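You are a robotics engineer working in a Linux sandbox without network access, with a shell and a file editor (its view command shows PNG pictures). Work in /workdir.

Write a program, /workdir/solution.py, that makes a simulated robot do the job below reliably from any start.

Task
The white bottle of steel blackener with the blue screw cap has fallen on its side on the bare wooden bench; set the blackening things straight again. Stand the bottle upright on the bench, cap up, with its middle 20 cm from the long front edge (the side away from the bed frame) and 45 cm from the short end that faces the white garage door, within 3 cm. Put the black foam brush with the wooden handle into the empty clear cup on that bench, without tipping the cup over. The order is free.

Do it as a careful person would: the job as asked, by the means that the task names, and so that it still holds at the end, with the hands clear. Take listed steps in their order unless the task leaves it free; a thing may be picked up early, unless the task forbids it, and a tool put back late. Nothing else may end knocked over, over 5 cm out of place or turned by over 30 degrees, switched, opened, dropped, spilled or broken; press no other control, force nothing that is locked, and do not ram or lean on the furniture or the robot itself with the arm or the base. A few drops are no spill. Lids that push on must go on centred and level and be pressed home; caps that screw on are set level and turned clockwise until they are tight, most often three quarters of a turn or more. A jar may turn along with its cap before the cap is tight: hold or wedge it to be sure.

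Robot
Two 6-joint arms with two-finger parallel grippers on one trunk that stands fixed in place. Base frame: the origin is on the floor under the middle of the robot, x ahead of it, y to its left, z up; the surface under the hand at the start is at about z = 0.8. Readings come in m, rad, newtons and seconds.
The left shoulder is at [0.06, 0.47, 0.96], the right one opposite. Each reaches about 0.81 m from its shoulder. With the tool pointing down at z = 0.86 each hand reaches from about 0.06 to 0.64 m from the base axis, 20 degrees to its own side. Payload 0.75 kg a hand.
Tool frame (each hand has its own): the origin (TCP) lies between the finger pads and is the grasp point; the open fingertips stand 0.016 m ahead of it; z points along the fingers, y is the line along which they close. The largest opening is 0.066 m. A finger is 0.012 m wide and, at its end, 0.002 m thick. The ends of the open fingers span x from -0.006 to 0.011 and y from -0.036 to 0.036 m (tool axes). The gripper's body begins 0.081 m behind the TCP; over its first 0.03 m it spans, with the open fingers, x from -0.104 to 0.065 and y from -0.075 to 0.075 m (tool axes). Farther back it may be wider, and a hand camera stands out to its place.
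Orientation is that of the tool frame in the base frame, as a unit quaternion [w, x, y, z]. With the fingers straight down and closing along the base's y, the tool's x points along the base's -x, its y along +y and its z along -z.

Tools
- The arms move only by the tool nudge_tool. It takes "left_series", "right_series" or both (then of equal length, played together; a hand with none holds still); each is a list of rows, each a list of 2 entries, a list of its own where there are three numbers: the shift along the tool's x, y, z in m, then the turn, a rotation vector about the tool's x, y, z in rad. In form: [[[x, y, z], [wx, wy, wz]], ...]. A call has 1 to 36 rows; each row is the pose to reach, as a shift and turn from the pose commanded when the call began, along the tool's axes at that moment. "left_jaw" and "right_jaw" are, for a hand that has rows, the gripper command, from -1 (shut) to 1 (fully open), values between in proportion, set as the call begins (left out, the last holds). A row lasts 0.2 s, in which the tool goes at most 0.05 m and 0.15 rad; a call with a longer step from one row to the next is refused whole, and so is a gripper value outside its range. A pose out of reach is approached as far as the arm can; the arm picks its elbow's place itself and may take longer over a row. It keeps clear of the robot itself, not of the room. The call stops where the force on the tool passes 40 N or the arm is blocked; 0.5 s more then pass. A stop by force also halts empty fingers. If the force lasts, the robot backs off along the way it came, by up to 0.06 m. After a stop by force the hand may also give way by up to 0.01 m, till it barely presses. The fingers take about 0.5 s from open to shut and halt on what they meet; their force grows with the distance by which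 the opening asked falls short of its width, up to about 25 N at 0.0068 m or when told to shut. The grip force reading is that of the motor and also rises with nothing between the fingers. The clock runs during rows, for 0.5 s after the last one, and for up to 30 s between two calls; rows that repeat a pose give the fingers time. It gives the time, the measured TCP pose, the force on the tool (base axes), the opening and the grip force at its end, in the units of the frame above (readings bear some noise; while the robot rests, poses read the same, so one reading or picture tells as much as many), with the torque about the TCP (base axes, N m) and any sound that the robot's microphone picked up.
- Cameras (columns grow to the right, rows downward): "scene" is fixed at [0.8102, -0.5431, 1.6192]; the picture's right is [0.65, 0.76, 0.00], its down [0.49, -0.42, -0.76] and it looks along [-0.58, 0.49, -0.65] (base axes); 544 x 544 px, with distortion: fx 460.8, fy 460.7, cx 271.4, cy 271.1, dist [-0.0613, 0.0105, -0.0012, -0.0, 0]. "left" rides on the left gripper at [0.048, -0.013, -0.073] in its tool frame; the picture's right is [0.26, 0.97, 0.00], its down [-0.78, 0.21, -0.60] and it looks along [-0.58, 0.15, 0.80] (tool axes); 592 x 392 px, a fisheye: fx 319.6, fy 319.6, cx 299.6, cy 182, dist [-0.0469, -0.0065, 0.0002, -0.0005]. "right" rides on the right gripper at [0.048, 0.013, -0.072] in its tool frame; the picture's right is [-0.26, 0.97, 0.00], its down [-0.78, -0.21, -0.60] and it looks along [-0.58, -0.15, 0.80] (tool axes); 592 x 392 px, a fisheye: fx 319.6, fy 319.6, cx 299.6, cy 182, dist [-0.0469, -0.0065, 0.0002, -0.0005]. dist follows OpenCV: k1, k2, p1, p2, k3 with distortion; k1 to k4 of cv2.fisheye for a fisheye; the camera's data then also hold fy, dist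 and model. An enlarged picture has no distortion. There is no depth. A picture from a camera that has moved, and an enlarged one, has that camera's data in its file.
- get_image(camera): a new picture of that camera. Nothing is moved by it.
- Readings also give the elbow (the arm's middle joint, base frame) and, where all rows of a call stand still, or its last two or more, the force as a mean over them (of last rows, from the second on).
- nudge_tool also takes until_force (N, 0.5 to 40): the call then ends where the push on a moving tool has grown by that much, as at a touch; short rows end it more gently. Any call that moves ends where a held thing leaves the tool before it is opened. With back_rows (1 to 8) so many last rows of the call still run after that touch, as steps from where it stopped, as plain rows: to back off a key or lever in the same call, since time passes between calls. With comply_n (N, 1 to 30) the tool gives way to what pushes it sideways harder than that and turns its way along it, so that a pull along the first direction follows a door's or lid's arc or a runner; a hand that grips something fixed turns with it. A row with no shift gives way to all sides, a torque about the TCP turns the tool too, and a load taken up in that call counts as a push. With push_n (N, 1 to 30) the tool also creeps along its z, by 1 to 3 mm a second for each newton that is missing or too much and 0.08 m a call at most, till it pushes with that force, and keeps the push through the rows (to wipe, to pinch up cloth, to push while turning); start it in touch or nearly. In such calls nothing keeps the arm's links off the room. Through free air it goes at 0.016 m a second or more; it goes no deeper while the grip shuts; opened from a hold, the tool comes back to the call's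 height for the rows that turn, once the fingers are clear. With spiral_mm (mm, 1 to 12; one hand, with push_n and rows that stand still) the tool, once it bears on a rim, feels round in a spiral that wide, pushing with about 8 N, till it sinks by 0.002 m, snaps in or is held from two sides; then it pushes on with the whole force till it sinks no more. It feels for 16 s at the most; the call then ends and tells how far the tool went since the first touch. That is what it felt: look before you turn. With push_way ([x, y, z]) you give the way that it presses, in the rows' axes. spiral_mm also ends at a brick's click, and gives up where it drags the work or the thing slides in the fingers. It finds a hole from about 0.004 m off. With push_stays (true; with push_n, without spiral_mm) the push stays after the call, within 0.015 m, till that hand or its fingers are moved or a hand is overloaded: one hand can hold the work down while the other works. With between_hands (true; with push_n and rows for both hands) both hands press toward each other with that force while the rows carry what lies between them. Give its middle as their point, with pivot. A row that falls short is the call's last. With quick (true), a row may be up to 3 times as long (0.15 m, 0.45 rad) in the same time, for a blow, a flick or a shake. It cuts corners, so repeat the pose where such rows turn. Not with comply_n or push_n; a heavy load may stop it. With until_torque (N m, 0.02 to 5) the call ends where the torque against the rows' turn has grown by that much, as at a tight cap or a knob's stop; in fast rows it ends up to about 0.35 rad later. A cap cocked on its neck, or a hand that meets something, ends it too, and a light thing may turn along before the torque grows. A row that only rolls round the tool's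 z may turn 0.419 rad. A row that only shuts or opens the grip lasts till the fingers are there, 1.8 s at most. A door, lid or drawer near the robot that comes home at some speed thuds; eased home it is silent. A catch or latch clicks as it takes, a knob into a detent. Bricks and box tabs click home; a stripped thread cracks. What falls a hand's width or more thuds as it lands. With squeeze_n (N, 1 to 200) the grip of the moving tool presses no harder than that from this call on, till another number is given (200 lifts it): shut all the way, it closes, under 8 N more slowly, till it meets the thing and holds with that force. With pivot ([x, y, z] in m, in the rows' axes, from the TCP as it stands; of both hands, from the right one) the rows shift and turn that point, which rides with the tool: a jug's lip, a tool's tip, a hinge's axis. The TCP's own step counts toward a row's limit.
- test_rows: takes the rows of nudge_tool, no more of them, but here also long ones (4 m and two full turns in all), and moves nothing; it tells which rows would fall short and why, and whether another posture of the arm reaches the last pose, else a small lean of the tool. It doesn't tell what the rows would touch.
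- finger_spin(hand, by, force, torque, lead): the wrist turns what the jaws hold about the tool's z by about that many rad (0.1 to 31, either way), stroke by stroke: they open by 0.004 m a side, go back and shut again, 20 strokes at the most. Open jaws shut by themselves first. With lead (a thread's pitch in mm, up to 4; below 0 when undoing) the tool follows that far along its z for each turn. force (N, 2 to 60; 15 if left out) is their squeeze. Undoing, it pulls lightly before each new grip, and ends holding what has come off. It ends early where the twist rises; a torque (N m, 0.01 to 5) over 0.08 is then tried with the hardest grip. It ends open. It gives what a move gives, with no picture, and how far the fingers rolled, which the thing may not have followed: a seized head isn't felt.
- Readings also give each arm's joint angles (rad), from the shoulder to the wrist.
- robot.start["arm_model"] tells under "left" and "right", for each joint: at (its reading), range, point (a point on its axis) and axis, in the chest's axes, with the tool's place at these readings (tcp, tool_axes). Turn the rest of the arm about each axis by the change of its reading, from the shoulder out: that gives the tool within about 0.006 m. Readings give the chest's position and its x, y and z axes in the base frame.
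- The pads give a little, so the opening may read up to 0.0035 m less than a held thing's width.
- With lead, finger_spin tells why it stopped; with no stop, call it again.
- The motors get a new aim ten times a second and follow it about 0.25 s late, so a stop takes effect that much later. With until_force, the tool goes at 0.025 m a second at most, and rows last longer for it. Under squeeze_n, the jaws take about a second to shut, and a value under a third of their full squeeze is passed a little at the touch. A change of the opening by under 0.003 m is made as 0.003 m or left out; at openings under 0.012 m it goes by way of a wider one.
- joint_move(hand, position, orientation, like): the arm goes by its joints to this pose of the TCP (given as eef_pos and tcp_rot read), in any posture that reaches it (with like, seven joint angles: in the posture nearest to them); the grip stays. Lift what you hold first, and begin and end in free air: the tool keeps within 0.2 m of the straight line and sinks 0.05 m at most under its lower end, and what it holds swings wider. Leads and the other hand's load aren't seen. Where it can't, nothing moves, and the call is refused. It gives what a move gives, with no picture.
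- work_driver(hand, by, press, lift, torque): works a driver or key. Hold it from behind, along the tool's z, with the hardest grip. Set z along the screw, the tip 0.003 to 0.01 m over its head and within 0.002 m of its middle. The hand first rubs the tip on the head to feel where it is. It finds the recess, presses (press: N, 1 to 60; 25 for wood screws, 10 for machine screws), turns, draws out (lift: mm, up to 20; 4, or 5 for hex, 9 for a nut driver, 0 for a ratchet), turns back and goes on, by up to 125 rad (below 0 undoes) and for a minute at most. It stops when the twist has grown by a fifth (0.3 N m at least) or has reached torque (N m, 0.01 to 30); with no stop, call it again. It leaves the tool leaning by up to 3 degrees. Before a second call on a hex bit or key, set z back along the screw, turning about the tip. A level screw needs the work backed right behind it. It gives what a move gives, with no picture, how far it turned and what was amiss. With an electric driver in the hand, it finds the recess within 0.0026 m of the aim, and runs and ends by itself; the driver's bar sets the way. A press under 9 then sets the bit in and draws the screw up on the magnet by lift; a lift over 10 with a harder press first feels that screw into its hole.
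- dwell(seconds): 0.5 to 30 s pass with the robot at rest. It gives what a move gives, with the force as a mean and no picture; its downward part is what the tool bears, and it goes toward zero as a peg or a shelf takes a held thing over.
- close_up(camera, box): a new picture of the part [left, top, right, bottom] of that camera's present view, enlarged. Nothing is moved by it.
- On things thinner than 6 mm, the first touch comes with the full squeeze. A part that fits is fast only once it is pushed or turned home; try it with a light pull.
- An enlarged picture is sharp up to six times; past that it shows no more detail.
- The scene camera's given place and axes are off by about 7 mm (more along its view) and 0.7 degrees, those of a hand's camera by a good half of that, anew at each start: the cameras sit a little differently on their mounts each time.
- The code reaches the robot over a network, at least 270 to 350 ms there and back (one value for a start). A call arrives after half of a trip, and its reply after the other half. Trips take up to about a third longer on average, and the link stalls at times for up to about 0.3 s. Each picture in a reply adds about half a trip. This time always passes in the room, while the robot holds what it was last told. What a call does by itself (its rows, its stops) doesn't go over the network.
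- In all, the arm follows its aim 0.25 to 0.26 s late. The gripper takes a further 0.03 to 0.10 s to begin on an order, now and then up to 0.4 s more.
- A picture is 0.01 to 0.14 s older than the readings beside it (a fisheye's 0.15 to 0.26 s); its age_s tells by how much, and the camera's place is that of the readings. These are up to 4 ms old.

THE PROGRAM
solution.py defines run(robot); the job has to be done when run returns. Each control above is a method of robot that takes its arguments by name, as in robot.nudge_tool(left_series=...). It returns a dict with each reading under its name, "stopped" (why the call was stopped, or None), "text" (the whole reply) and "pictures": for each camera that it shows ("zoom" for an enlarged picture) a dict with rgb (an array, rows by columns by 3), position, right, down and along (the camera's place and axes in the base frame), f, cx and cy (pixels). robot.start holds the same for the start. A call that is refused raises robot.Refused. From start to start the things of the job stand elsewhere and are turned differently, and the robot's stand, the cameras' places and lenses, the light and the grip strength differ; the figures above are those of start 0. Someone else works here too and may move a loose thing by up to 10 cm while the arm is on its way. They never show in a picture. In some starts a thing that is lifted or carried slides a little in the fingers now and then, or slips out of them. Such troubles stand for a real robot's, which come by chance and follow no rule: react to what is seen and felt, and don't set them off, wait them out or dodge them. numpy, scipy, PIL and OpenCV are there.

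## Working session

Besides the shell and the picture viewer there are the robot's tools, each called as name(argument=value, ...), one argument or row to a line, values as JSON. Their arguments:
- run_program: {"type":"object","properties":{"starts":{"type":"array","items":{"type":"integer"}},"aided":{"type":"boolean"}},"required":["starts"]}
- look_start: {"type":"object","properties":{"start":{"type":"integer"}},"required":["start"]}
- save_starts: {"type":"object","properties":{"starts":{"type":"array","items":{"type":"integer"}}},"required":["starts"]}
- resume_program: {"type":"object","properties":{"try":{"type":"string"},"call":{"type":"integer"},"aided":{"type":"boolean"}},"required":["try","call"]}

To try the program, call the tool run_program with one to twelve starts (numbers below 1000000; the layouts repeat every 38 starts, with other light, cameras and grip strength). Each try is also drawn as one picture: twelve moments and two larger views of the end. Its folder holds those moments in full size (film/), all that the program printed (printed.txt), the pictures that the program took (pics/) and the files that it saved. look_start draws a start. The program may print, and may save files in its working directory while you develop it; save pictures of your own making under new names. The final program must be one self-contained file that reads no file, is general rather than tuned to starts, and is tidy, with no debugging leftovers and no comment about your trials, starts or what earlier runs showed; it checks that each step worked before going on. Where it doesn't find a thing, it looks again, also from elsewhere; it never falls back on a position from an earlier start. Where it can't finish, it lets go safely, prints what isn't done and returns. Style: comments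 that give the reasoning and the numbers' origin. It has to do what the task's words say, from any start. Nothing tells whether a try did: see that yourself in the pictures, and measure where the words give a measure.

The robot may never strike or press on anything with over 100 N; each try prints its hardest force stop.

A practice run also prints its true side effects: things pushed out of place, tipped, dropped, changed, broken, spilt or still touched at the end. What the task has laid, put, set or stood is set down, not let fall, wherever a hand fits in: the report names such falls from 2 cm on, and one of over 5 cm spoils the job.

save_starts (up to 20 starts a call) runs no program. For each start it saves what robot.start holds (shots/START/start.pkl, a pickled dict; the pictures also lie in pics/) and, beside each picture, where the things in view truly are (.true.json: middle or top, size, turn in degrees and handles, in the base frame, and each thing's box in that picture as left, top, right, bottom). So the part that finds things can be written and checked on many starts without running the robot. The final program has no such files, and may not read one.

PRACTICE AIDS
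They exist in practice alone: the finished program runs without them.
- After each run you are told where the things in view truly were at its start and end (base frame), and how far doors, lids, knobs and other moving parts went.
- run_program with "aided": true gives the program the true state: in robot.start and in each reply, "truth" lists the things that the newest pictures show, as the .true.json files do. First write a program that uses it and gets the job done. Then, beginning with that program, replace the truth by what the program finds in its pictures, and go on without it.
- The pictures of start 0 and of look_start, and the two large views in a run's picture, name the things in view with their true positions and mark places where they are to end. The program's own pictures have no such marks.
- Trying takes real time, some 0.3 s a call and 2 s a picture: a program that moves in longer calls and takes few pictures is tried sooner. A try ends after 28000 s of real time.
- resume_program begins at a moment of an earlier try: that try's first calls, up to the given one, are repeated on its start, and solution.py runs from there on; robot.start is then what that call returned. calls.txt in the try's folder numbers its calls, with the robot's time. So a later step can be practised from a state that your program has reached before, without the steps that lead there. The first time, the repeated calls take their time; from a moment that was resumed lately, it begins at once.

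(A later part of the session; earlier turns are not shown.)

```bash
cd /workdir && cat src/f_job.py
```

```text
# ------------------------------------------------------------------ the job
#
# Both things lie flat and have to end upright. Each is taken by its upper end with the fingers
# leaning toward the other end, so that a quarter turn leaves the hand leaning the other way.

# `grip` is the tool's pose in the thing's frame, `inward` the angles from before the grasp to it,
# `outward` those from the grasp on, and `onward` those at the thing's new place. `target` is the
# point to watch there, and `final` tells whether the thing is to stay there.
# Plans are ranked by cost: a clear, short way costs about 0.3, and one that nearly touches 3.
Plan = namedtuple("Plan", "arm grip gap inward outward onward target final")
STANDOFF = 0.07                    # m before a grasp and after letting go; the fingers are clear by then
HOVER = 0.016                      # m under the carried bottle; its weight bends the arm by about 6 mm of that
BRUSH_HOLD = 0.03                  # m from the handle's end: room to slide, yet the fingers stay over the rim
BRUSH_DEPTH = 0.009                # m from the TCP to the handle's axis, with which the fingertips just touch the bench
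BRUSH_LEAN = 0.21                  # rad; at 0.34 the handle would touch the rim
MOST_TRIES = 9                     # for each thing; a move, a slip or laying the brush elsewhere takes one each
BRUSH_GAP = 0.04                   # fingers this far apart pass the handle with 15 mm to each side


def grips(tilts, along, depth):
    """Tool poses in a thing's frame, with the hand's camera on either side, and the tilt of each.

    The fingers close across the axis, `along` it from the origin, with the axis `depth` ahead of the TCP.
    """
    tilt, flip, along = combinations(np.radians(tilts), (0, np.pi), along)
    pad = Pose((-0.003, 0, -depth))                   # the pads' middle is 3 mm off the TCP (task text)
    return Pose(along[:, None] * UP, about(1, tilt - np.pi / 2) @ about(2, flip)) @ pad, tilt


def backed(tools, n=5):
    """Ways that end at these tool poses and begin STANDOFF behind them."""
    return tools[..., None] @ Pose(-np.linspace(STANDOFF, 0, n)[:, None] * UP)


def straight(start, end, n=8):
    return start.nudged(np.linspace(0, 1, n)[:, None] * end.minus(start))


def bias(place, arm, q, last):
    """Extra cost of grasps at these angles.

    Those like the last plan's are favoured, so that near ties don't swap the hand about.
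    Those that were carried out twice and yet are wanted again have something wrong with them.
    """
    def like(plan):
        return (plan.arm is arm) * ramp(np.abs(q - plan.inward[-1]).max(-1), 0.5, 0.1)

    return 0.8 * np.maximum(sum(map(like, place.tried)) - 1, 0) - (0.6 * like(last) if last else 0)


def raising(bottle, goal, turns, late):
    """Ways of the bottle from where it is to upright over the goal, for each turn about the vertical.

    Held by its cap it is too heavy to keep level, so its heel slides on the bench at first.
    From 30 degrees on the heel is eased off, since a hand a little too low would then bend the grip.
    """
    share = np.linspace(0, 1, 24)
    ahead = bottle.R[:, 0] + bottle.R[:, 2]
    first = np.arcsin(np.clip(-bottle.R[2, 2], 0, 1))
    rise = first + (np.pi / 2 - first) * share
    place = bottle.p + (goal - bottle.p) * ramp(share, 0.08, 1)[:, None]
    place[:, 2] = (BENCH_Z + BOTTLE_RADIUS * np.cos(rise) + BOTTLE_LENGTH * np.sin(rise)
                   + HOVER * ramp(rise, 0.5, 1.45) * ramp(share, 0, 0.08))
    return rod(place, np.arctan2(ahead[1], ahead[0]) + turns[:, None] * share ** late, rise)


def plan_bottle(place, last):
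    bottle, best = place.things["bottle"], (np.inf, None)
    if is_upright(bottle):                            # any side will do, and no turn is needed
        starts, turns = [standing(bottle.p, a) for a in all_round(15)], np.zeros(1)
        options, tilt = grips([30, 45, 60, 75], -0.001, 0.001)
    else:
        starts, turns = [bottle], np.radians(np.arange(-180, 181, 15))
        options, tilt = grips([15, 30, 45, 55], -0.001, 0.001)
    for start, late, arm in itertools.product(starts, (1, 2.5)[:len(turns)], place.arms):
        poses = raising(start, place.goal, turns, late)
        body = place.free_space(poses(np.outer((0.06, 0.10, 0.14), UP)), ["bottle"]).min((1, 2)) - BOTTLE_RADIUS
        inward = arm.angles(backed(start @ options))
        tools = poses @ options[:, None, None]
        outward, onward = arm.angles(tools), arm.angles(backed(tools[:, :, -1].shifted(-HOVER * UP)))
        cost = ((place.hazard(arm, inward, OPEN, ignore=["bottle"]) + bias(place, arm, inward[:, -1], last)
                 + 2 * (tilt - np.pi / 4) ** 2)[:, None]
                + place.hazard(arm, outward, CAP_WIDTH, ignore=["bottle"]) / 2
                + place.hazard(arm, onward, OPEN, ignore=["bottle"]) / 2
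                + 0.3 * np.abs(turns) + 3 * ramp(body, 0.015, -0.015) ** 2)
        g, t = np.unravel_index(cost.argmin(), cost.shape)
        if cost[g, t] < best[0]:
            best = (cost[g, t], Plan(arm, options[g], OPEN, inward[g], outward[g, t], onward[g, t],
                                     place.goal + 0.08 * UP, True))
            dbg = (arm.side, np.degrees(tilt[g]).round(), g >= len(tilt) // 2, np.degrees(turns[t]).round(), late)  #DBG
    if best[1] is None:
        raise Setback("no grasp of the bottle's cap is in reach")
    print("   plan bottle %.2f" % best[0], *dbg)  #DBG
    return best[1]


def insertions(place, arm, grip):
    """Ways that lower the gripped brush into the cup, from all sides and leaning both ways; and their costs."""
    direction, lean = combinations(all_round(10), (-BRUSH_LEAN, BRUSH_LEAN))
    # The foam's tip goes from well over the rim to 3 mm over the cup's floor, which is 3 mm thick.
    tips = place.things["cup"].p + np.r_[CUP_HEIGHT + ROOM, np.linspace(CUP_HEIGHT + 0.008, 0.006, 8)][:, None] * UP
    tools = rod(tips, direction[:, None], np.pi / 2 - lean[:, None]) @ Pose(-BRUSH_LENGTH * UP) @ grip
    ways = arm.angles(tools)
    both = np.concatenate([ways, arm.angles(backed(tools[:, -1]))[:, ::-1]], 1)
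    return ways, place.hazard(arm, both, BRUSH_GAP, ignore=["brush"], hollow=True)


def brush_grasps(place, arm, tools):
    """Ways in to the brush and up from it, for tool poses on its handle; and their costs."""
    inward = arm.angles(backed(tools))
    outward = arm.angles(tools[..., None].shifted(np.linspace(0, 0.06, 4)[:, None] * UP))
    cost = np.maximum(*(place.hazard(arm, way, BRUSH_GAP, ignore=["brush"], low=True) for way in (inward, outward)))
    return inward, outward, cost


def open_spots(place):
    """Poses in which the brush could lie well on the bench and clear of everything."""
    # The strip along the front edge, round the cup, is what the arms reach with the hand upright.
    x, y, direction = combinations(np.arange(0.07, 0.3, 0.045), np.arange(-1.2, -0.4, 0.045), all_round(30))
    poses = rod(place.edges(np.stack([x, y, 0 * x + 0.008], -1)), direction)
    line = poses(np.outer(np.linspace(0, BRUSH_LENGTH, 8), UP))
    to_things, to_edge = place.free_space(line, ["brush"]).min(1), place.edges.inverse()(line)[..., 0].min(1)
    return poses[(to_things > 0.045) & (to_edge > 0.05)]      # room for an open finger, and to roll a little


def plan_brush(place, last):
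    """A grasp that brings the brush into the cup, or else one that first lays it somewhere handier."""
    if not place.things["cup"]:
        place.seek("cup")
    brush, cup = place.things["brush"], place.things["cup"]
    options, tilt = grips([0, 15, 30, 45], BRUSH_HOLD, BRUSH_DEPTH)
    clearings, best = open_spots(place), (np.inf, None)
    from_spot = np.full(len(clearings.p), np.inf)
    for arm in place.arms:
        inward, outward, taking = brush_grasps(place, arm, brush @ options)
        later = brush_grasps(place, arm, clearings[:, None] @ options)[2]
        for g in range(len(tilt)):
            ways, cost = insertions(place, arm, options[g])
            from_spot = np.minimum(from_spot, later[:, g] + cost.min())
            cost += taking[g] + bias(place, arm, inward[g, -1], last) + 0.3 * effort(ways[:, 0] - outward[g, -1])
            if cost.min() < best[0]:
                best = (cost.min(), Plan(arm, options[g], BRUSH_GAP, inward[g], outward[g], ways[cost.argmin()],
                                         cup.p + 0.14 * UP, True))
                dbg = (arm.side, np.degrees(tilt[g]).round(), g >= len(tilt) // 2, divmod(int(cost.argmin()), 36), taking[g].round(2))  #DBG
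    # For laying it elsewhere any part of the handle will do, and the hand may lean either way.
    options, tilt = grips(np.arange(-45, 46, 15), (0.025, 0.055, 0.085), BRUSH_DEPTH)
    handy = np.argsort(from_spot + 2 * np.linalg.norm(clearings.p - brush.p, axis=1))[:120]
    for arm in place.arms:
        inward, outward, taking = brush_grasps(place, arm, brush @ options)
        _, laying, cost = brush_grasps(place, arm, clearings[handy, None] @ options)
        cost += (taking + bias(place, arm, inward[:, -1], last) + 0.3 * tilt ** 2 + from_spot[handy, None]
                 + 0.4 * effort(laying[:, :, -1] - outward[:, -1]) + 1.6)      # the 1.6 is for handling it twice
        k, g = np.unravel_index(cost.argmin(), cost.shape)
        if cost[k, g] < best[0]:
            best = (cost[k, g], Plan(arm, options[g], BRUSH_GAP, inward[g], outward[g], laying[k, g, ::-1],
                                     clearings[handy[k]](0.085 * UP), False))
            dbg = ("SHIFT", arm.side, np.degrees(tilt[g]).round(), options[g].p[2].round(2), taking[g].round(2), clearings[handy[k]].p[:2], clearings[handy[k]].R[:2, 2].round(1))  #DBG
    if best[1] is None:
        raise Setback("no grasp of the brush is in reach")
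    print("   plan brush %.2f" % best[0], *dbg)  #DBG
    return best[1]


def still_seen(place, name, arm):
    """Look at a thing from the hand that is reaching for it, and update its pose; tells whether it is there."""
    views = place.look(place.middle(name), 0.15, [arm])
    if place.locate(name, views):
        return True
    # The hand may hide one part, or its shadow dull it, while the other still shows in its old place.
    # Bare wood scores about 0.1 there.
    print("   old place", fit_shape(THINGS[name].shape, place.things[name], views, SLIDE / 4).marks.round(2).tolist())  #DBG
    return fit_shape(THINGS[name].shape, place.things[name], views, SLIDE / 4).marks.max() > 0.22


def approach(place, name, planner):
    """Bring a hand before the thing, planning anew after each look, since it may be moved meanwhile."""
    plan = posted = None
    for _ in range(8):
        plan = planner(place, plan)
        arm, other = plan.arm, place.other(plan.arm)
        way = np.vstack([plan.inward, plan.outward[::3], plan.onward[::-2]])
        miss = arm.tool.minus(arm.tool_at(plan.inward[0]))
        if posted is not other or place.apart(other, other.q, way) < ROOM:
            # The other hand is to watch the new place; this one first takes a close look from above.
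            place.watch(other, plan.target, place.posture(other, SURVEY[1]), 0.33, way)
            place.watch(arm, place.middle(name), plan.inward[0], 0.22)
            posted = other
        elif np.linalg.norm(miss[:3]) < 0.015 and np.linalg.norm(miss[3:]) < 0.15:
            return plan
        else:
            place.travel(arm, plan.inward[0])
        if not still_seen(place, name, arm):
            place.seek(name)
            posted = None
    raise Setback("the %s did not stay put" % name)


def holds(arm, name):
    """Whether the opening fits the gripped end; it may read 3.5 mm less (task text)."""
    width = {"bottle": CAP_WIDTH, "brush": HANDLE_WIDTH}[name]
    return width - 0.005 < arm.gap < width + 0.004


def take(place, name, plan):
    """Reach in by short steps with a look after each, so as not to run into a thing that was moved; then grip."""
    arm, planned = plan.arm, place.things[name]
    arm.follow(plan.inward[:1], SLOW, **arm.jaw(plan.gap))
    for q in plan.inward[1:]:
        arm.follow([q], SLOW)
        # From so near, the estimate alone may wander by 7 mm.
        if not still_seen(place, name, arm) or np.linalg.norm(place.things[name].p - planned.p) > 0.012:
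            raise Setback("the %s has been moved" % name)
    print("   before settling", name, (arm.tool.minus(arm.tool_at(plan.inward[-1])) * 1e3).round(1), arm.force)  #DBG
    if arm.force[2] < 14:                             # more than friction: the fingertips are on the bench
        arm.settle(plan.inward[-1], 0.003, 1)
    print("   at grasp", (arm.tool.minus(arm.tool_at(plan.inward[-1])) * 1e3).round(1))  #DBG
    arm.grip(0)
    print("   gap", arm.gap)  #DBG
    if not holds(arm, name):
        raise Setback("the fingers missed the %s" % name)
    arm.hold, place.things[name] = plan.grip, None


def check_grip(place, name, arm, target, radius):
    """Measure the grip anew with the other cameras, since a thing may turn or slide in it; gives their pictures."""
    part, pivot = (BOTTLE[1], 0.0) if name == "bottle" else (BRUSH[0], BRUSH_HOLD)
    views = place.look(target, radius, [place.other(arm)])
    at = arm.load @ Pose(pivot * UP)
    guesses = [at.nudged(np.r_[0, 0, 0, a * arm.tool.R[:, 1]]) @ Pose((slid - pivot) * UP)
               for a in np.arange(-0.6, 0.61, 0.06) for slid in (-0.012, 0, 0.012, 0.024)]
    guesses.sort(key=lambda guess: -marks([part], guess[None], views, 0.008).sum())
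    doubt = np.r_[[0.004] * 3, [0.05] * 3]
    fit = Fit.best(fit_shape([part], guess, views, doubt, pivot) for guess in guesses[:2] + [arm.load])
    print("   in hand sure %.2f" % fit.sure, (fit.pose.minus(arm.load) * 1e3).round(0), fit.pose(THINGS[name].middle * UP).round(4), fit.pose.R[:, 2].round(3))  #DBG
    if fit.sure > 0.3:
        arm.hold = fit.pose.inverse() @ arm.tool
    if not holds(arm, name):
        raise Setback("the %s slipped out" % name)
    return views


def let_go(place, name, plan):
    """Open and draw back along the fingers; a thing that was held is taken to rest right below."""
    arm = plan.arm
    if arm.hold:
        lowest = arm.load(np.vstack(THINGS[name].bodies))[:, 2].min()
        place.things[name], arm.hold = arm.load.shifted((BENCH_Z - lowest) * UP), None
    arm.grip(plan.gap)
    way = arm.angles(backed(arm.tool)[::-1])
    if joint_room(way).min() < -0.2:                  # no room behind, so straight up
        way = arm.angles(straight(arm.tool, arm.tool.shifted(STANDOFF * UP)))
    arm.follow(way, STEADY)
    if plan.gap < OPEN:
        arm.grip(OPEN)


def carry_bottle(place, plan):
    """Raise the bottle over the goal, true it up by sight, and set it down."""
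    arm = plan.arm
    arm.follow(plan.outward, SLOW * 1.2)
    for _ in range(4):
        check_grip(place, "bottle", arm, plan.target, 0.14)
        now = arm.load
        lean = angle_between(now.R[:, 2], -UP)
        upright = Pose(standing(place.goal).p + HOVER * UP, turn(lean * unit(np.cross(now.R[:, 2], -UP))) @ now.R)
        if lean < 0.04 and np.linalg.norm(now.p - upright.p) < 0.008:
            break
        # Any turn about the vertical will do, so take the one that suits the arm.
        spins = np.radians(np.arange(-40, 41, 10))
        ends = [upright.nudged(np.r_[0, 0, 0, spin * UP]) for spin in spins]
        ways = np.array([arm.angles(straight(now, end) @ arm.hold) for end in ends])
        cost = place.hazard(arm, ways, CAP_WIDTH) + np.abs(spins)
        if not np.isfinite(cost.min()):
            break
        arm.follow(ways[cost.argmin()], SLOW)
        arm.settle(ways[cost.argmin(), -1], 0.003)
    if not is_upright(arm.load, 0.25):                # it would topple from about 0.42 rad
        raise Setback("the bottle could not be brought upright")
    # Aiming 1 mm too low leaves it standing for sure, pressed by a few newtons.
    down = arm.tool.shifted((BENCH_Z + BOTTLE_LENGTH - 0.001 - arm.load.p[2]) * UP)
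    arm.follow(arm.angles(straight(arm.tool, down)), SLOW / 2, touching=True)
    print("   down", (arm.tool.minus(down) * 1e3).round(1))  #DBG


def return_bottle(place, plan):
    """Lay the bottle back the way it came."""
    arm = plan.arm
    arm.follow(plan.outward[effort(plan.outward - arm.q).argmin()::-1], SLOW, touching=True)


def brush_load(arm):
    """Balls that cover the gripped brush, in the tool's frame."""
    balls = np.array([(0, 0, z, 0.007) for z in (0.005, 0.04, 0.07, 0.10)]
                     + [(0, y, z, 0.014) for y in (-0.014, 0.014) for z in (0.125, 0.162)])
    return np.c_[arm.hold.inverse()(balls[:, :3]), balls[:, 3]]


def lay_brush(place, arm, way):
    """Carry the brush to the head of a way down to the bench, and lay it there."""
    place.travel(arm, way[0], brush_load(arm), STEADY)
    arm.follow(way[:-1], STEADY)
    arm.settle(way[-2], 0.003)
    arm.follow(way[-1:], SLOW, touching=True)


def carry_brush(place, plan):
    """Bring the brush over the cup, find both anew by sight, and lower it to the cup's floor."""
    arm, way = plan.arm, plan.onward
    arm.follow(plan.outward, STEADY)
    if not plan.final:
        return lay_brush(place, arm, way)
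    for _ in range(6):
        if effort(way[0] - arm.q) > 0.1:
            place.travel(arm, way[0], brush_load(arm), STEADY * 1.5)
        arm.settle(way[0], 0.003)
        if not place.locate("cup", check_grip(place, "brush", arm, place.things["cup"].p + 0.15 * UP, 0.17)):
            place.seek("cup")
        ways, cost = insertions(place, arm, arm.hold)
        cost += 2 * effort(ways[:, 0] - arm.q)
        if not np.isfinite(cost.min()):
            raise Setback("the cup is out of reach with this grip")
        way = ways[cost.argmin()]
        miss = arm.tool.minus(arm.tool_at(way[0]))
        print("   over cup", (miss * 1e3).round(1))  #DBG
        if np.linalg.norm(miss[:3]) < 0.012 and np.linalg.norm(miss[3:]) < 0.1:
            break
    else:
        raise Setback("the brush did not come over the cup")
    arm.follow(way[:2], SLOW)
    arm.settle(way[1], 0.003)
    arm.follow(way[2:], SLOW * 1.5)
    print("   in cup", (arm.tool.minus(arm.tool_at(way[-1])) * 1e3).round(1))  #DBG


def return_brush(place, plan):
    """Lift the brush above the cup's height and lay it on a free spot."""
    arm = plan.arm
    rise = BENCH_Z + CUP_HEIGHT + ROOM - arm.load(BRUSH_LENGTH * UP)[2]
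    if rise > 0 and is_upright(arm.load, 0.6):
        arm.follow(arm.angles(straight(arm.tool, arm.tool.shifted(rise * UP))), STEADY)
    _, ways, cost = brush_grasps(place, arm, open_spots(place) @ plan.grip)
    cost += 0.4 * effort(ways[:, -1] - arm.q)
    if not np.isfinite(cost).any():
        raise Setback("no free spot for the brush is in reach")
    lay_brush(place, arm, ways[cost.argmin(), ::-1])


def sink(place, name, arm):
    """Lower a held thing straight down till it rests on something."""
    lowest = arm.load(np.vstack(THINGS[name].bodies))[:, 2].min()
    down = arm.tool.shifted((BENCH_Z - lowest) * UP)
    arm.follow(arm.angles(straight(arm.tool, down)), SLOW / 2, touching=True, until_force=20)


def bottle_done(place):
    """Upright, and within half of the task's 3 cm; the rest is for the error of measuring."""
    bottle = place.things["bottle"]
    print("   bottle off", bottle.p - place.goal)  #DBG
    return is_upright(bottle) and np.linalg.norm((bottle.p - place.goal)[:2]) < 0.015


def brush_done(place):
    """The brush is seen on end nowhere but in the cup, and the cup is found only while it stands."""
    return is_upright(place.things["brush"], 0.8)


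Job = namedtuple("Job", "aim done plan carry put_back")
JOBS = {"bottle": Job("stand the bottle on its place", bottle_done, plan_bottle, carry_bottle, return_bottle),
        "brush": Job("put the brush into the cup", brush_done, plan_brush, carry_brush, return_brush)}


def handle(place, name):
    """One try at a thing; however it goes, the hand ends open and drawn back."""
    job = JOBS[name]
    plan = approach(place, name, job.plan)
    place.tried.append(plan)
    if attempt(place, take, name, plan) and not attempt(place, job.carry, plan):
        plan.arm.grip(0)                              # a slip shows once the fingers have shut
        if holds(plan.arm, name) and not attempt(place, job.put_back, plan) and holds(plan.arm, name):
            attempt(place, sink, name, plan.arm)
    let_go(place, name, plan)


def work(place, undone):
    """Look at each thing and handle it till it is seen done, noting in `undone` what is left.

    Handling one thing may upset the other, so the rounds go on till one of them finds nothing to do.
    """
    tries = dict.fromkeys(JOBS, 0)
    for _ in range(4):
        before = dict(tries)
        for name, job in JOBS.items():
            for last in (False, False, False, False, True):
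                seen = attempt(place, Workplace.seek, name)
                undone[name] = not (seen and job.done(place))
                if last or not seen or not undone[name] or tries[name] == MOST_TRIES:
                    break
                tries[name] += 1
                attempt(place, handle, name)
        if tries == before:                           # nothing was touched since these looks
            break


def run(robot):
    undone = dict.fromkeys(JOBS, True)
    place = Workplace(robot)
    if any(attempt(place, Workplace.survey, lift) for lift in (0.0, -0.025, 0.02)):
        print("goal", place.goal)  #DBG
        work(place, undone)
        for arm in place.arms:
            attempt(place, Workplace.park, arm)
    left = [JOBS[name].aim for name in JOBS if undone[name]]
    if left:
        print("Not done: %s." % "; ".join(left))
    else:
        print("Done: the bottle stands on its place and the brush is in the cup.")
```

```bash
cd /workdir && cat src/a_geom.py src/c_arm.py
```

```text
"""Stand the blackener bottle on its place on the bench, and put the foam brush into the cup.

1. Both hands look round. The wood's grain ties all pictures to one frame and calibrates the arms.
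2. The bench's edges give the bottle's place. The bottle, brush and cup are found by fitting their
   outlines; whatever else stands on the bench goes into a map that the arms keep clear of.
3. Each thing is taken by its upper end, turned upright, trued up by sight and set down.
4. Each is then looked for afresh, and handled again until it is seen where it belongs.
   That also covers a thing that slips from the fingers or that someone moves.

Lengths are in m and angles in rad unless said otherwise.
"""
import copy
import itertools
from collections import namedtuple

import cv2
import numpy as np
from scipy import ndimage
from scipy.optimize import least_squares
from scipy.spatial import cKDTree
from scipy.spatial.transform import Rotation

BENCH_Z = 0.8                      # height of the bench top (task text)
BENCH_LENGTH, BENCH_DEPTH = 1.32, 0.80           # measured in the pictures
UP = np.array([0.0, 0.0, 1.0])


# ----------------------------------------------------------------- geometry

def unit(v):
    v = np.asarray(v, float)
    return v / (np.linalg.norm(v, axis=-1, keepdims=True) + 1e-12)


def turn(vector):
    """Rotation matrix of a rotation vector."""
    return Rotation.from_rotvec(vector).as_matrix()


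def turn_vector(R):
    return Rotation.from_matrix(np.array(R)).as_rotvec()


def heading(angle):
    """Level unit vector at this angle from the base's x axis."""
    return np.stack([np.cos(angle), np.sin(angle), np.zeros(np.shape(angle))], -1)


def frame(z, x):
    """Axes with the given z, and with x as near to the given one as that allows."""
    z = unit(z)
    x = unit(np.asarray(x, float) - z * np.dot(x, z))
    return np.array([x, np.cross(z, x), z]).T


def angle_between(a, b):
    return float(np.arccos(np.clip(np.dot(unit(a), unit(b)), -1, 1)))


def about(axis, angles):
    """Stack of rotations about y (axis 1) or z (axis 2)."""
    i, j = (2, 0) if axis == 1 else (0, 1)
    R = np.zeros(np.shape(angles) + (3, 3))
    R[..., axis, axis] = 1
    R[..., i, i] = R[..., j, j] = np.cos(angles)
    R[..., j, i] = np.sin(angles)
    R[..., i, j] = -R[..., j, i]
    return R


def all_round(step):
    """Angles round the circle, `step` degrees apart."""
    return np.radians(np.arange(0, 360, step))


def combinations(*choices):
    """Every combination of the choices, as one flat array for each."""
    return [grid.ravel() for grid in np.meshgrid(*choices)]


def ramp(x, zero, one):
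    return np.clip((x - zero) / (one - zero), 0, 1)


class Pose:
    """A place p and axes R, or a stack of them.

    a @ b chains two poses, and pose(points) maps a point or a list of points out of its frame.
    """

    def __init__(self, p, R=np.eye(3)):
        p, R = np.asarray(p, float), np.asarray(R, float)
        stack = np.broadcast_shapes(p.shape[:-1], R.shape[:-2])
        self.p, self.R = np.broadcast_to(p, stack + (3,)), np.broadcast_to(R, stack + (3, 3))

    def __getitem__(self, index):
        index = index if isinstance(index, tuple) else (index,)
        return Pose(self.p[index + np.s_[:,]], self.R[index + np.s_[:, :]])

    def __matmul__(self, other):
        return Pose(self.p + (self.R @ other.p[..., None])[..., 0], self.R @ other.R)

    def __call__(self, points):
        turned = np.asarray(points, float) @ np.swapaxes(self.R, -1, -2)
        return turned + (self.p if np.ndim(points) == 1 else self.p[..., None, :])

    def inverse(self):
        return Pose((0, 0, 0), np.swapaxes(self.R, -1, -2)) @ Pose(-self.p)

    def shifted(self, shift):
        return Pose(self.p + shift, self.R)

    def nudged(self, six):
        """Shifted by six[:3] and turned on the spot by six[3:], both in the outer frame."""
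        return Pose(self.p + six[..., :3], turn(six[..., 3:]) @ self.R)

    def minus(self, other):
        """The six numbers that nudge `other` onto this pose."""
        return np.concatenate([self.p - other.p, turn_vector(self.R @ np.swapaxes(other.R, -1, -2))], -1)


class View:
    """A picture with its lens and its camera's pose; `given` stays as the robot stated it."""

    def __init__(self, picture):
        self.rgb = np.ascontiguousarray(picture["rgb"][..., :3])
        self.maps = {}                 # colour maps, made when first needed
        self.hidden = None             # pixels that the robot's own fingers cover
        self.spread = None             # m; how well the wood's grain has fixed the camera's place
        u, _, vt = np.linalg.svd(np.array([picture["right"], picture["down"], picture["along"]], float).T)
        self.pose = self.given = Pose(picture["position"], u @ vt)
        self.f = np.array([picture["f"], picture.get("fy", picture["f"])], float)
        self.c = np.array([picture["cx"], picture["cy"]], float)
        self.fisheye = picture.get("model") == "fisheye"
        self.k = np.zeros(5)
        dist = picture.get("dist")
        if dist is not None:
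            self.k[:len(dist)] = dist

    def placed(self, pose):
        view = copy.copy(self)
        view.pose = pose
        return view

    def project(self, points):
        """Pixels of points; those out of the lens's sight land far outside the picture."""
        x, y, z = np.moveaxis((np.asarray(points, float) - self.pose.p) @ self.pose.R, -1, 0)
        k = self.k
        if self.fisheye:
            r = np.hypot(x, y) + 1e-12
            t = np.arctan2(r, z)
            t2 = np.minimum(t, 1.35) ** 2          # the polynomial folds back beyond the picture's corners
            s = t * (1 + t2 * (k[0] + t2 * (k[1] + t2 * (k[2] + t2 * k[3])))) / r
            a, b = s * x, s * y
        else:
            z = np.maximum(z, 1e-3)
            a, b = x / z, y / z
            r2 = np.minimum(a * a + b * b, 2.0)
            s = 1 + r2 * (k[0] + r2 * (k[1] + r2 * k[4]))
            a, b = (a * s + 2 * k[2] * a * b + k[3] * (r2 + 2 * a * a),
                    b * s + k[2] * (r2 + 2 * b * b) + 2 * k[3] * a * b)
        return np.clip(np.stack([a, b], -1) * self.f + self.c, -1e4, 1e4)

    def lens_rays(self, pixels):
        """Unit rays of pixels in the camera's own axes."""
        a, b = np.moveaxis((np.asarray(pixels, float) - self.c) / self.f, -1, 0)
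        k = self.k
        if self.fisheye:
            r = t = np.hypot(a, b) + 1e-12
            for _ in range(10):
                t2 = np.minimum(t, 1.35) ** 2
                t = r / (1 + t2 * (k[0] + t2 * (k[1] + t2 * (k[2] + t2 * k[3]))))
            return np.stack([np.sin(t) * a / r, np.sin(t) * b / r, np.cos(t)], -1)
        x, y = a, b
        for _ in range(8):
            r2 = x * x + y * y
            s = 1 + r2 * (k[0] + r2 * (k[1] + r2 * k[4]))
            x, y = ((a - 2 * k[2] * x * y - k[3] * (r2 + 2 * x * x)) / s,
                    (b - k[2] * (r2 + 2 * y * y) - 2 * k[3] * x * y) / s)
        return unit(np.stack([x, y, np.ones_like(x)], -1))

    def contains(self, pixels, margin=0):
        h, w = self.rgb.shape[:2]
        u, v = np.moveaxis(np.asarray(pixels), -1, 0)
        return (u >= margin) & (u <= w - 1 - margin) & (v >= margin) & (v <= h - 1 - margin)

    def pixels(self):
        return np.stack(np.meshgrid(*map(np.arange, self.rgb.shape[1::-1])), -1)

    def open_pixels(self):
        return np.ones(self.rgb.shape[:2], bool) if self.hidden is None else ~self.hidden

    def shows(self, pixels):
        """Whether pixels lie in the picture and beside the fingers."""
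        inside = self.contains(pixels, 1)
        if self.hidden is None:
            return inside
        u, v = np.moveaxis(np.round(pixels).astype(int), -1, 0) * inside
        return inside & ~self.hidden[v, u]


def hit_level(pose, lens_rays, z=BENCH_Z):
    """Where a camera's rays meet the level plane at height z."""
    d = lens_rays @ pose.R.T
    return pose.p + d * ((z - pose.p[2]) / np.minimum(d[..., 2], -1e-3))[..., None]


def sample(image, pixels, border=cv2.BORDER_CONSTANT):
    """Bilinear values of an image at any array of pixels."""
    pixels = np.asarray(pixels, np.float32)
    flat = pixels.reshape(-1, 2)
    rows = -(-len(flat) // 1024)
    padded = np.resize(flat, (rows * 1024, 2)).reshape(rows, 1024, 2)      # remap wants a 2-D layout
    out = cv2.remap(image, padded, None, cv2.INTER_LINEAR, borderMode=border)
    return out.reshape((-1,) + image.shape[2:])[:len(flat)].reshape(pixels.shape[:-1] + image.shape[2:])


def blur(image, sigma):
    return cv2.GaussianBlur(image, (0, 0), sigma)


def disc(radius):
    return cv2.getStructuringElement(cv2.MORPH_ELLIPSE, (2 * radius + 1, 2 * radius + 1))


def shrink(mask, radius):
    return cv2.erode(mask.astype(np.uint8), disc(radius)) > 0


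def grow(mask, radius):
    return cv2.dilate(mask.astype(np.uint8), disc(radius)) > 0


# --------------------------------------------------------------------- arms

OPEN = 0.066                       # widest opening of the fingers, m
# Angles used here: azimuth, lean of the upper arm, elbow, forearm roll, wrist bend, wrist twist.
# The limits lie inside the joints' ranges, and keep the elbow and wrist off their straight
# (singular) postures, where the robot could pick another posture than the planned one.
LOW = np.array([-1.9, -0.85, 0.35, -2.0, 0.30, -2.92])
HIGH = np.array([1.9, 1.25, 2.60, 2.0, 2.12, 2.92])
# Corner of a fingertip that is nearest the hand's camera, in tool axes (text and pictures).
TIP_CORNER = np.array([0.0084, OPEN / 2, 0.0155])
# Balls round a finger (how far outside its pad, z, radius) and round the hand (x, y, z, radius).
FINGER_BALLS = [(0.002, 0.010, 0.007), (0.007, -0.010, 0.011), (0.013, -0.036, 0.017), (0.020, -0.066, 0.023)]
HAND_BALLS = [(0, -0.05, -0.105, 0.03), (0, 0, -0.105, 0.03), (0, 0.05, -0.105, 0.03), (0, 0, -0.15, 0.042),
              (-0.082, 0, -0.105, 0.032), (-0.045, 0, -0.125, 0.028)]
# A joint comes to rest this far (rad) short of its aim; a little under what the readings show.
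FRICTION = np.array([0.002, 0.012, 0.006, 0.002, 0.004, 0.002])
FAST, STEADY, SLOW = 0.04, 0.02, 0.01                 # m per row of 0.2 s


class Setback(Exception):
    """A step did not work out."""


def between(a, b, step=0.04):
    """Straight way from angles a to angles b, without a."""
    n = int(np.abs(b - a).max() / step) + 1
    return a + (b - a) * (np.arange(1, n + 1) / n)[:, None]


class Arm:
    """One arm. Its `q` and `tool` are the real ones: the readings corrected by the calibration."""

    def __init__(self, robot, side):
        self.robot, self.side, self.sign = robot, side, 1 if side == "left" else -1
        model, chest = robot.start["arm_model"][side], np.array(robot.start["chest position"])
        shoulder, elbow, wrist = (chest + model["point"][k] for k in (1, 3, 5))
        self.shoulder = shoulder
        self.links = np.linalg.norm(np.diff([shoulder, elbow, wrist, chest + model["tcp"]], axis=0), axis=1)
        self.offsets = np.zeros(6)                    # real minus read angles
        self.to_tool = Pose((0, 0, 0))                # real tool in the frame at the chain's end
        self.fixes = []                               # (read angles, camera's pose by the grain, its spread)
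        self.fingers = None                           # pixels of its camera that the open fingers cover
        self.hold = None                              # the tool's pose in the frame of the thing it grips
        self.sag = np.zeros(6)                        # read minus commanded angles, friction apart
        self.sides = np.zeros(6)                      # the way each joint last went
        self.note(robot.start)
        self.command = self.read
        self.to_camera = self.stated_mount = self.read.inverse() @ View(robot.start["pictures"][side]).given

    def note(self, reply):
        w, x, y, z = reply[self.side + "_tcp_rot"]
        self.read = Pose(reply[self.side + "_eef_pos"], Rotation.from_quat([x, y, z, w]).as_matrix())
        self.gap, self.force = reply[self.side + "_finger_gap"], reply[self.side + "_contact_force"]

    def chain(self, q):
        """Poses of the chain's end, and places of the elbow and wrist, for any stack of angles."""
        base = about(2, q[..., 0])
        fore = base @ about(1, q[..., 1] + q[..., 2])
        R = fore @ about(2, q[..., 3]) @ about(1, q[..., 4]) @ about(2, q[..., 5])
        elbow = self.shoulder + self.links[0] * (base @ about(1, q[..., 1]))[..., 2]
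        wrist = elbow + self.links[1] * fore[..., 2]
        return Pose(wrist + self.links[2] * R[..., 2], R), elbow, wrist

    def solve(self, end):
        """Angles for poses of the chain's end; the elbow's is 0 where they are out of reach."""
        upper, fore, last = self.links
        w = end.p - last * end.R[..., 2] - self.shoulder
        out = np.hypot(w[..., 0], w[..., 1])
        elbow = np.arccos(np.clip((out ** 2 + w[..., 2] ** 2 - upper ** 2 - fore ** 2) / (2 * upper * fore), -1, 1))
        azimuth = np.arctan2(w[..., 1], w[..., 0])
        lean = np.arctan2(out, w[..., 2]) - np.arctan2(fore * np.sin(elbow), upper + fore * np.cos(elbow))
        M = np.swapaxes(about(2, azimuth) @ about(1, lean + elbow), -1, -2) @ end.R
        return np.stack([azimuth, lean, elbow, np.arctan2(M[..., 1, 2], M[..., 0, 2]),
                         np.arccos(np.clip(M[..., 2, 2], -1, 1)), np.arctan2(M[..., 2, 1], -M[..., 2, 0])], -1)

    def angles(self, tools):
        return self.solve(tools @ self.to_tool.inverse())

    def tool_at(self, q):
        return self.chain(q)[0] @ self.to_tool

    def camera_at(self, q):
        return self.chain(q)[0] @ self.to_camera

    @property
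    def q(self):
        return self.solve(self.read) + self.offsets

    @property
    def tool(self):
        return self.tool_at(self.q)

    @property
    def load(self):
        """Pose of the gripped thing."""
        return self.tool @ self.hold.inverse()

    def balls(self, q, gap):
        """Centres (..., n, 3) and radii of balls that cover the hand and the forearm; fingertips first."""
        end, elbow, wrist = self.chain(q)
        fingers = [(0.003, side * (gap / 2 + y), z, r) for y, z, r in FINGER_BALLS for side in (-1, 1)]
        hand = np.array(fingers + HAND_BALLS + [(0.054, -self.sign * 0.013, -0.081, 0.018)])
        fore = wrist[..., None, :] + (elbow - wrist)[..., None, :] * np.linspace(0, 1, 6)[:, None]
        return np.concatenate([(end @ self.to_tool)(hand[:, :3]), fore], -2), np.r_[hand[:, 3], [0.042] * 6]

    def hidden_in(self, view):
        """Pixels of the hand's camera that the fingers cover at their present opening."""
        own = view.placed(self.to_camera)
        rays = own.lens_rays(view.pixels()) @ own.pose.R.T
        # The fingers' faces toward the camera lie about in one plane, and slide along it.
        points = own.pose.p + rays * (TIP_CORNER[0] - own.pose.p[0]) / np.minimum(rays[..., :1], -1e-3)
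        points[..., 1] += np.sign(points[..., 1]) * (OPEN - self.gap) / 2
        return self.fingers | (sample(self.fingers.astype(np.float32), own.project(points)) > 0.5)

    def rows_to(self, way, pace):
        """Commanded poses along a way of real angles, at `pace` m and about three times as many rad a row.

        Each joint is aimed past its goal by its friction, on the side that it is going.
        """
        aims, last = [self.solve(self.command)], self.q
        for q in way:
            goes = np.abs(q - last) > 0.002           # less is the readings' noise
            self.sides, last = np.where(goes, np.sign(q - last), self.sides), np.where(goes, q, last)
            aims.append(q - self.offsets - self.sag + FRICTION * self.sides)
        aims = np.array(aims)
        ends = self.chain(aims)[0]
        turns = np.arccos(np.clip((np.einsum("nij,nij->n", ends.R[1:], ends.R[:-1]) - 1) / 2, -1, 1))
        steps = np.max([np.linalg.norm(np.diff(ends.p, axis=0), axis=1) / pace, turns / min(0.13, 3 * pace + 0.03),
                        np.abs(np.diff(aims, axis=0)).max(1) / 0.16], axis=0)
        clock = np.r_[0, np.cumsum(steps + 1e-6)]
        n = int(np.ceil(clock[-1] * 1.05))
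        times = np.arange(1, n + 1) / n * clock[-1]
        return self.chain(np.stack([np.interp(times, clock, a) for a in aims.T], -1))[0]

    def follow(self, way, pace, touching=False, **options):
        play({self: self.rows_to(way, pace)}, touching, **options)

    def settle(self, q, within, tries=3):
        """Creep on till the readings put the tool at these angles."""
        for _ in range(tries):
            miss = self.tool.minus(self.tool_at(q))
            if np.linalg.norm(miss[:3]) < within and np.linalg.norm(miss[3:]) < 8 * within:
                return
            self.follow([q], SLOW)

    def jaw(self, gap):
        return {self.side + "_jaw": float(2 * gap / OPEN - 1)}

    def grip(self, gap):
        """Open or shut the fingers on the spot."""
        play({self: self.command.shifted(np.zeros((3, 3)))}, True, **self.jaw(gap))


def play(moves, touching=False, **options):
    """Run {arm: stack of commanded poses} together; a stop by the robot raises Setback."""
    length = max(len(poses.p) for poses in moves.values()) + 1          # the extra row lets the arm catch up
    for first in range(0, length, 36):
        call, ends = dict(options), {}
        for arm, poses in moves.items():
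            part = poses[np.minimum(np.arange(first, min(first + 36, length)), len(poses.p) - 1)]
            steps = arm.command.inverse() @ part
            call[arm.side + "_series"] = np.stack([steps.p, turn_vector(steps.R)], 1).tolist()
            ends[arm] = part[-1]
        reply = arm.robot.nudge_tool(**call)
        for arm, end in ends.items():
            arm.note(reply)
            arm.command = arm.read if reply["stopped"] else end         # a stop resets the robot's aim
        if reply["stopped"]:
            raise Setback("the robot stopped: %s" % reply["stopped"])
    for arm in () if touching else moves:             # a touch would pass for sag
        arm.sag = np.clip(arm.solve(arm.read) - arm.solve(arm.command) + FRICTION * arm.sides, -0.05, 0.05)


def picture(robot, camera, box=None):
    if box is None:
        return View(robot.get_image(camera=camera)["pictures"][camera])
    return View(robot.close_up(camera=camera, box=[int(b) for b in box])["pictures"]["zoom"])


def calibrate(arms, free_map):
    """Fit each arm's joint offsets and camera mount to its registered pictures.

    With free_map the map may also slide, turn and scale on the bench; the returned function
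    carries a pose of the old map into the new one.
    """
    middle = np.array([0.4, 0.0, BENCH_Z])
    # Wrist joints bear most of the 2 to 6 degrees; the mount is off by about 4 mm and 0.4 degrees.
    doubt = np.r_[[0.015] * 3, [0.05] * 3, [0.004] * 3, [0.007] * 3]
    map_doubt = np.array([0.02, 0.02, 0.02, 0.01]) * (1 if free_map else 0)

    def carried(x):
        dx, dy, yaw, scale = x[:4] * map_doubt
        Q = turn(UP * yaw)
        return lambda pose: Pose(middle + (dx, dy, 0) + (1 + scale) * (pose.p - middle) @ Q.T, Q @ pose.R)

    def residuals(x):
        out, carry = [x], carried(x)
        for arm, own in zip(arms, x[4:].reshape(-1, 12) * doubt):
            reads, poses, spreads = zip(*arm.fixes)
            seen = carry(Pose([pose.p for pose in poses], [pose.R for pose in poses]))
            miss = (arm.chain(np.array(reads) + own[:6])[0] @ arm.stated_mount.nudged(own[6:])).minus(seen)
            # The model follows the registered poses to about 1 mm and 0.15 degrees.
            usual = np.outer(np.hypot(spreads, 0.001), [1, 1, 1, 2.5, 2.5, 2.5])
            out.append(softened(miss / usual / 2.5) * 2.5)
        return np.concatenate(out)

    x = least_squares(residuals, np.zeros(4 + 12 * len(arms)), max_nfev=30).x
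    carry = carried(x)
    for arm, own in zip(arms, x[4:].reshape(-1, 12) * doubt):
        arm.offsets, arm.to_camera = own[:6], arm.stated_mount.nudged(own[6:])
        arm.fixes = [(read, carry(pose), spread) for read, pose, spread in arm.fixes]
    return carry


def find_fingers(arm, views):
    """Note which pixels the open fingers hide, and place the real tool by their tips' corners."""
    # The fingers are dark in every picture, while each spot behind them is bright in some.
    light = np.max([blur(v.rgb.astype(np.float32).mean(2), 0.7) for v in views], axis=0)
    own = views[0].placed(arm.to_camera)
    corners, found = np.array([TIP_CORNER * (1, side, 1) for side in (-1, 1)]), []
    arm.fingers = grow(light < 0.4 * np.percentile(light, 70), 4)
    for corner in corners:
        u, v = np.round(own.project(corner)).astype(int) - 35
        crop = cv2.resize(light[v:v + 71, u:u + 71], None, fx=4, fy=4, interpolation=cv2.INTER_CUBIC)
        parts = ndimage.label(crop <= np.percentile(crop, [3, 50]) @ (0.6, 0.4))[0]
        rows, columns = np.nonzero(parts == np.bincount(parts[parts > 0]).argmax())
        k = np.argmax(-np.sign(corner[1]) * 0.5 * columns - 0.85 * rows)     # farthest up and inward
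        found.append((u + (columns[k] - 1.5) / 4, v + (rows[k] - 1.5) / 4))
    fit = least_squares(lambda d: np.r_[(own.project(corners + d) - found).ravel(), d / 0.004], np.zeros(3))
    if np.abs(fit.fun[:4]).max() < 3 and np.linalg.norm(fit.x) < 0.009:
        arm.to_tool = Pose(fit.x)
```

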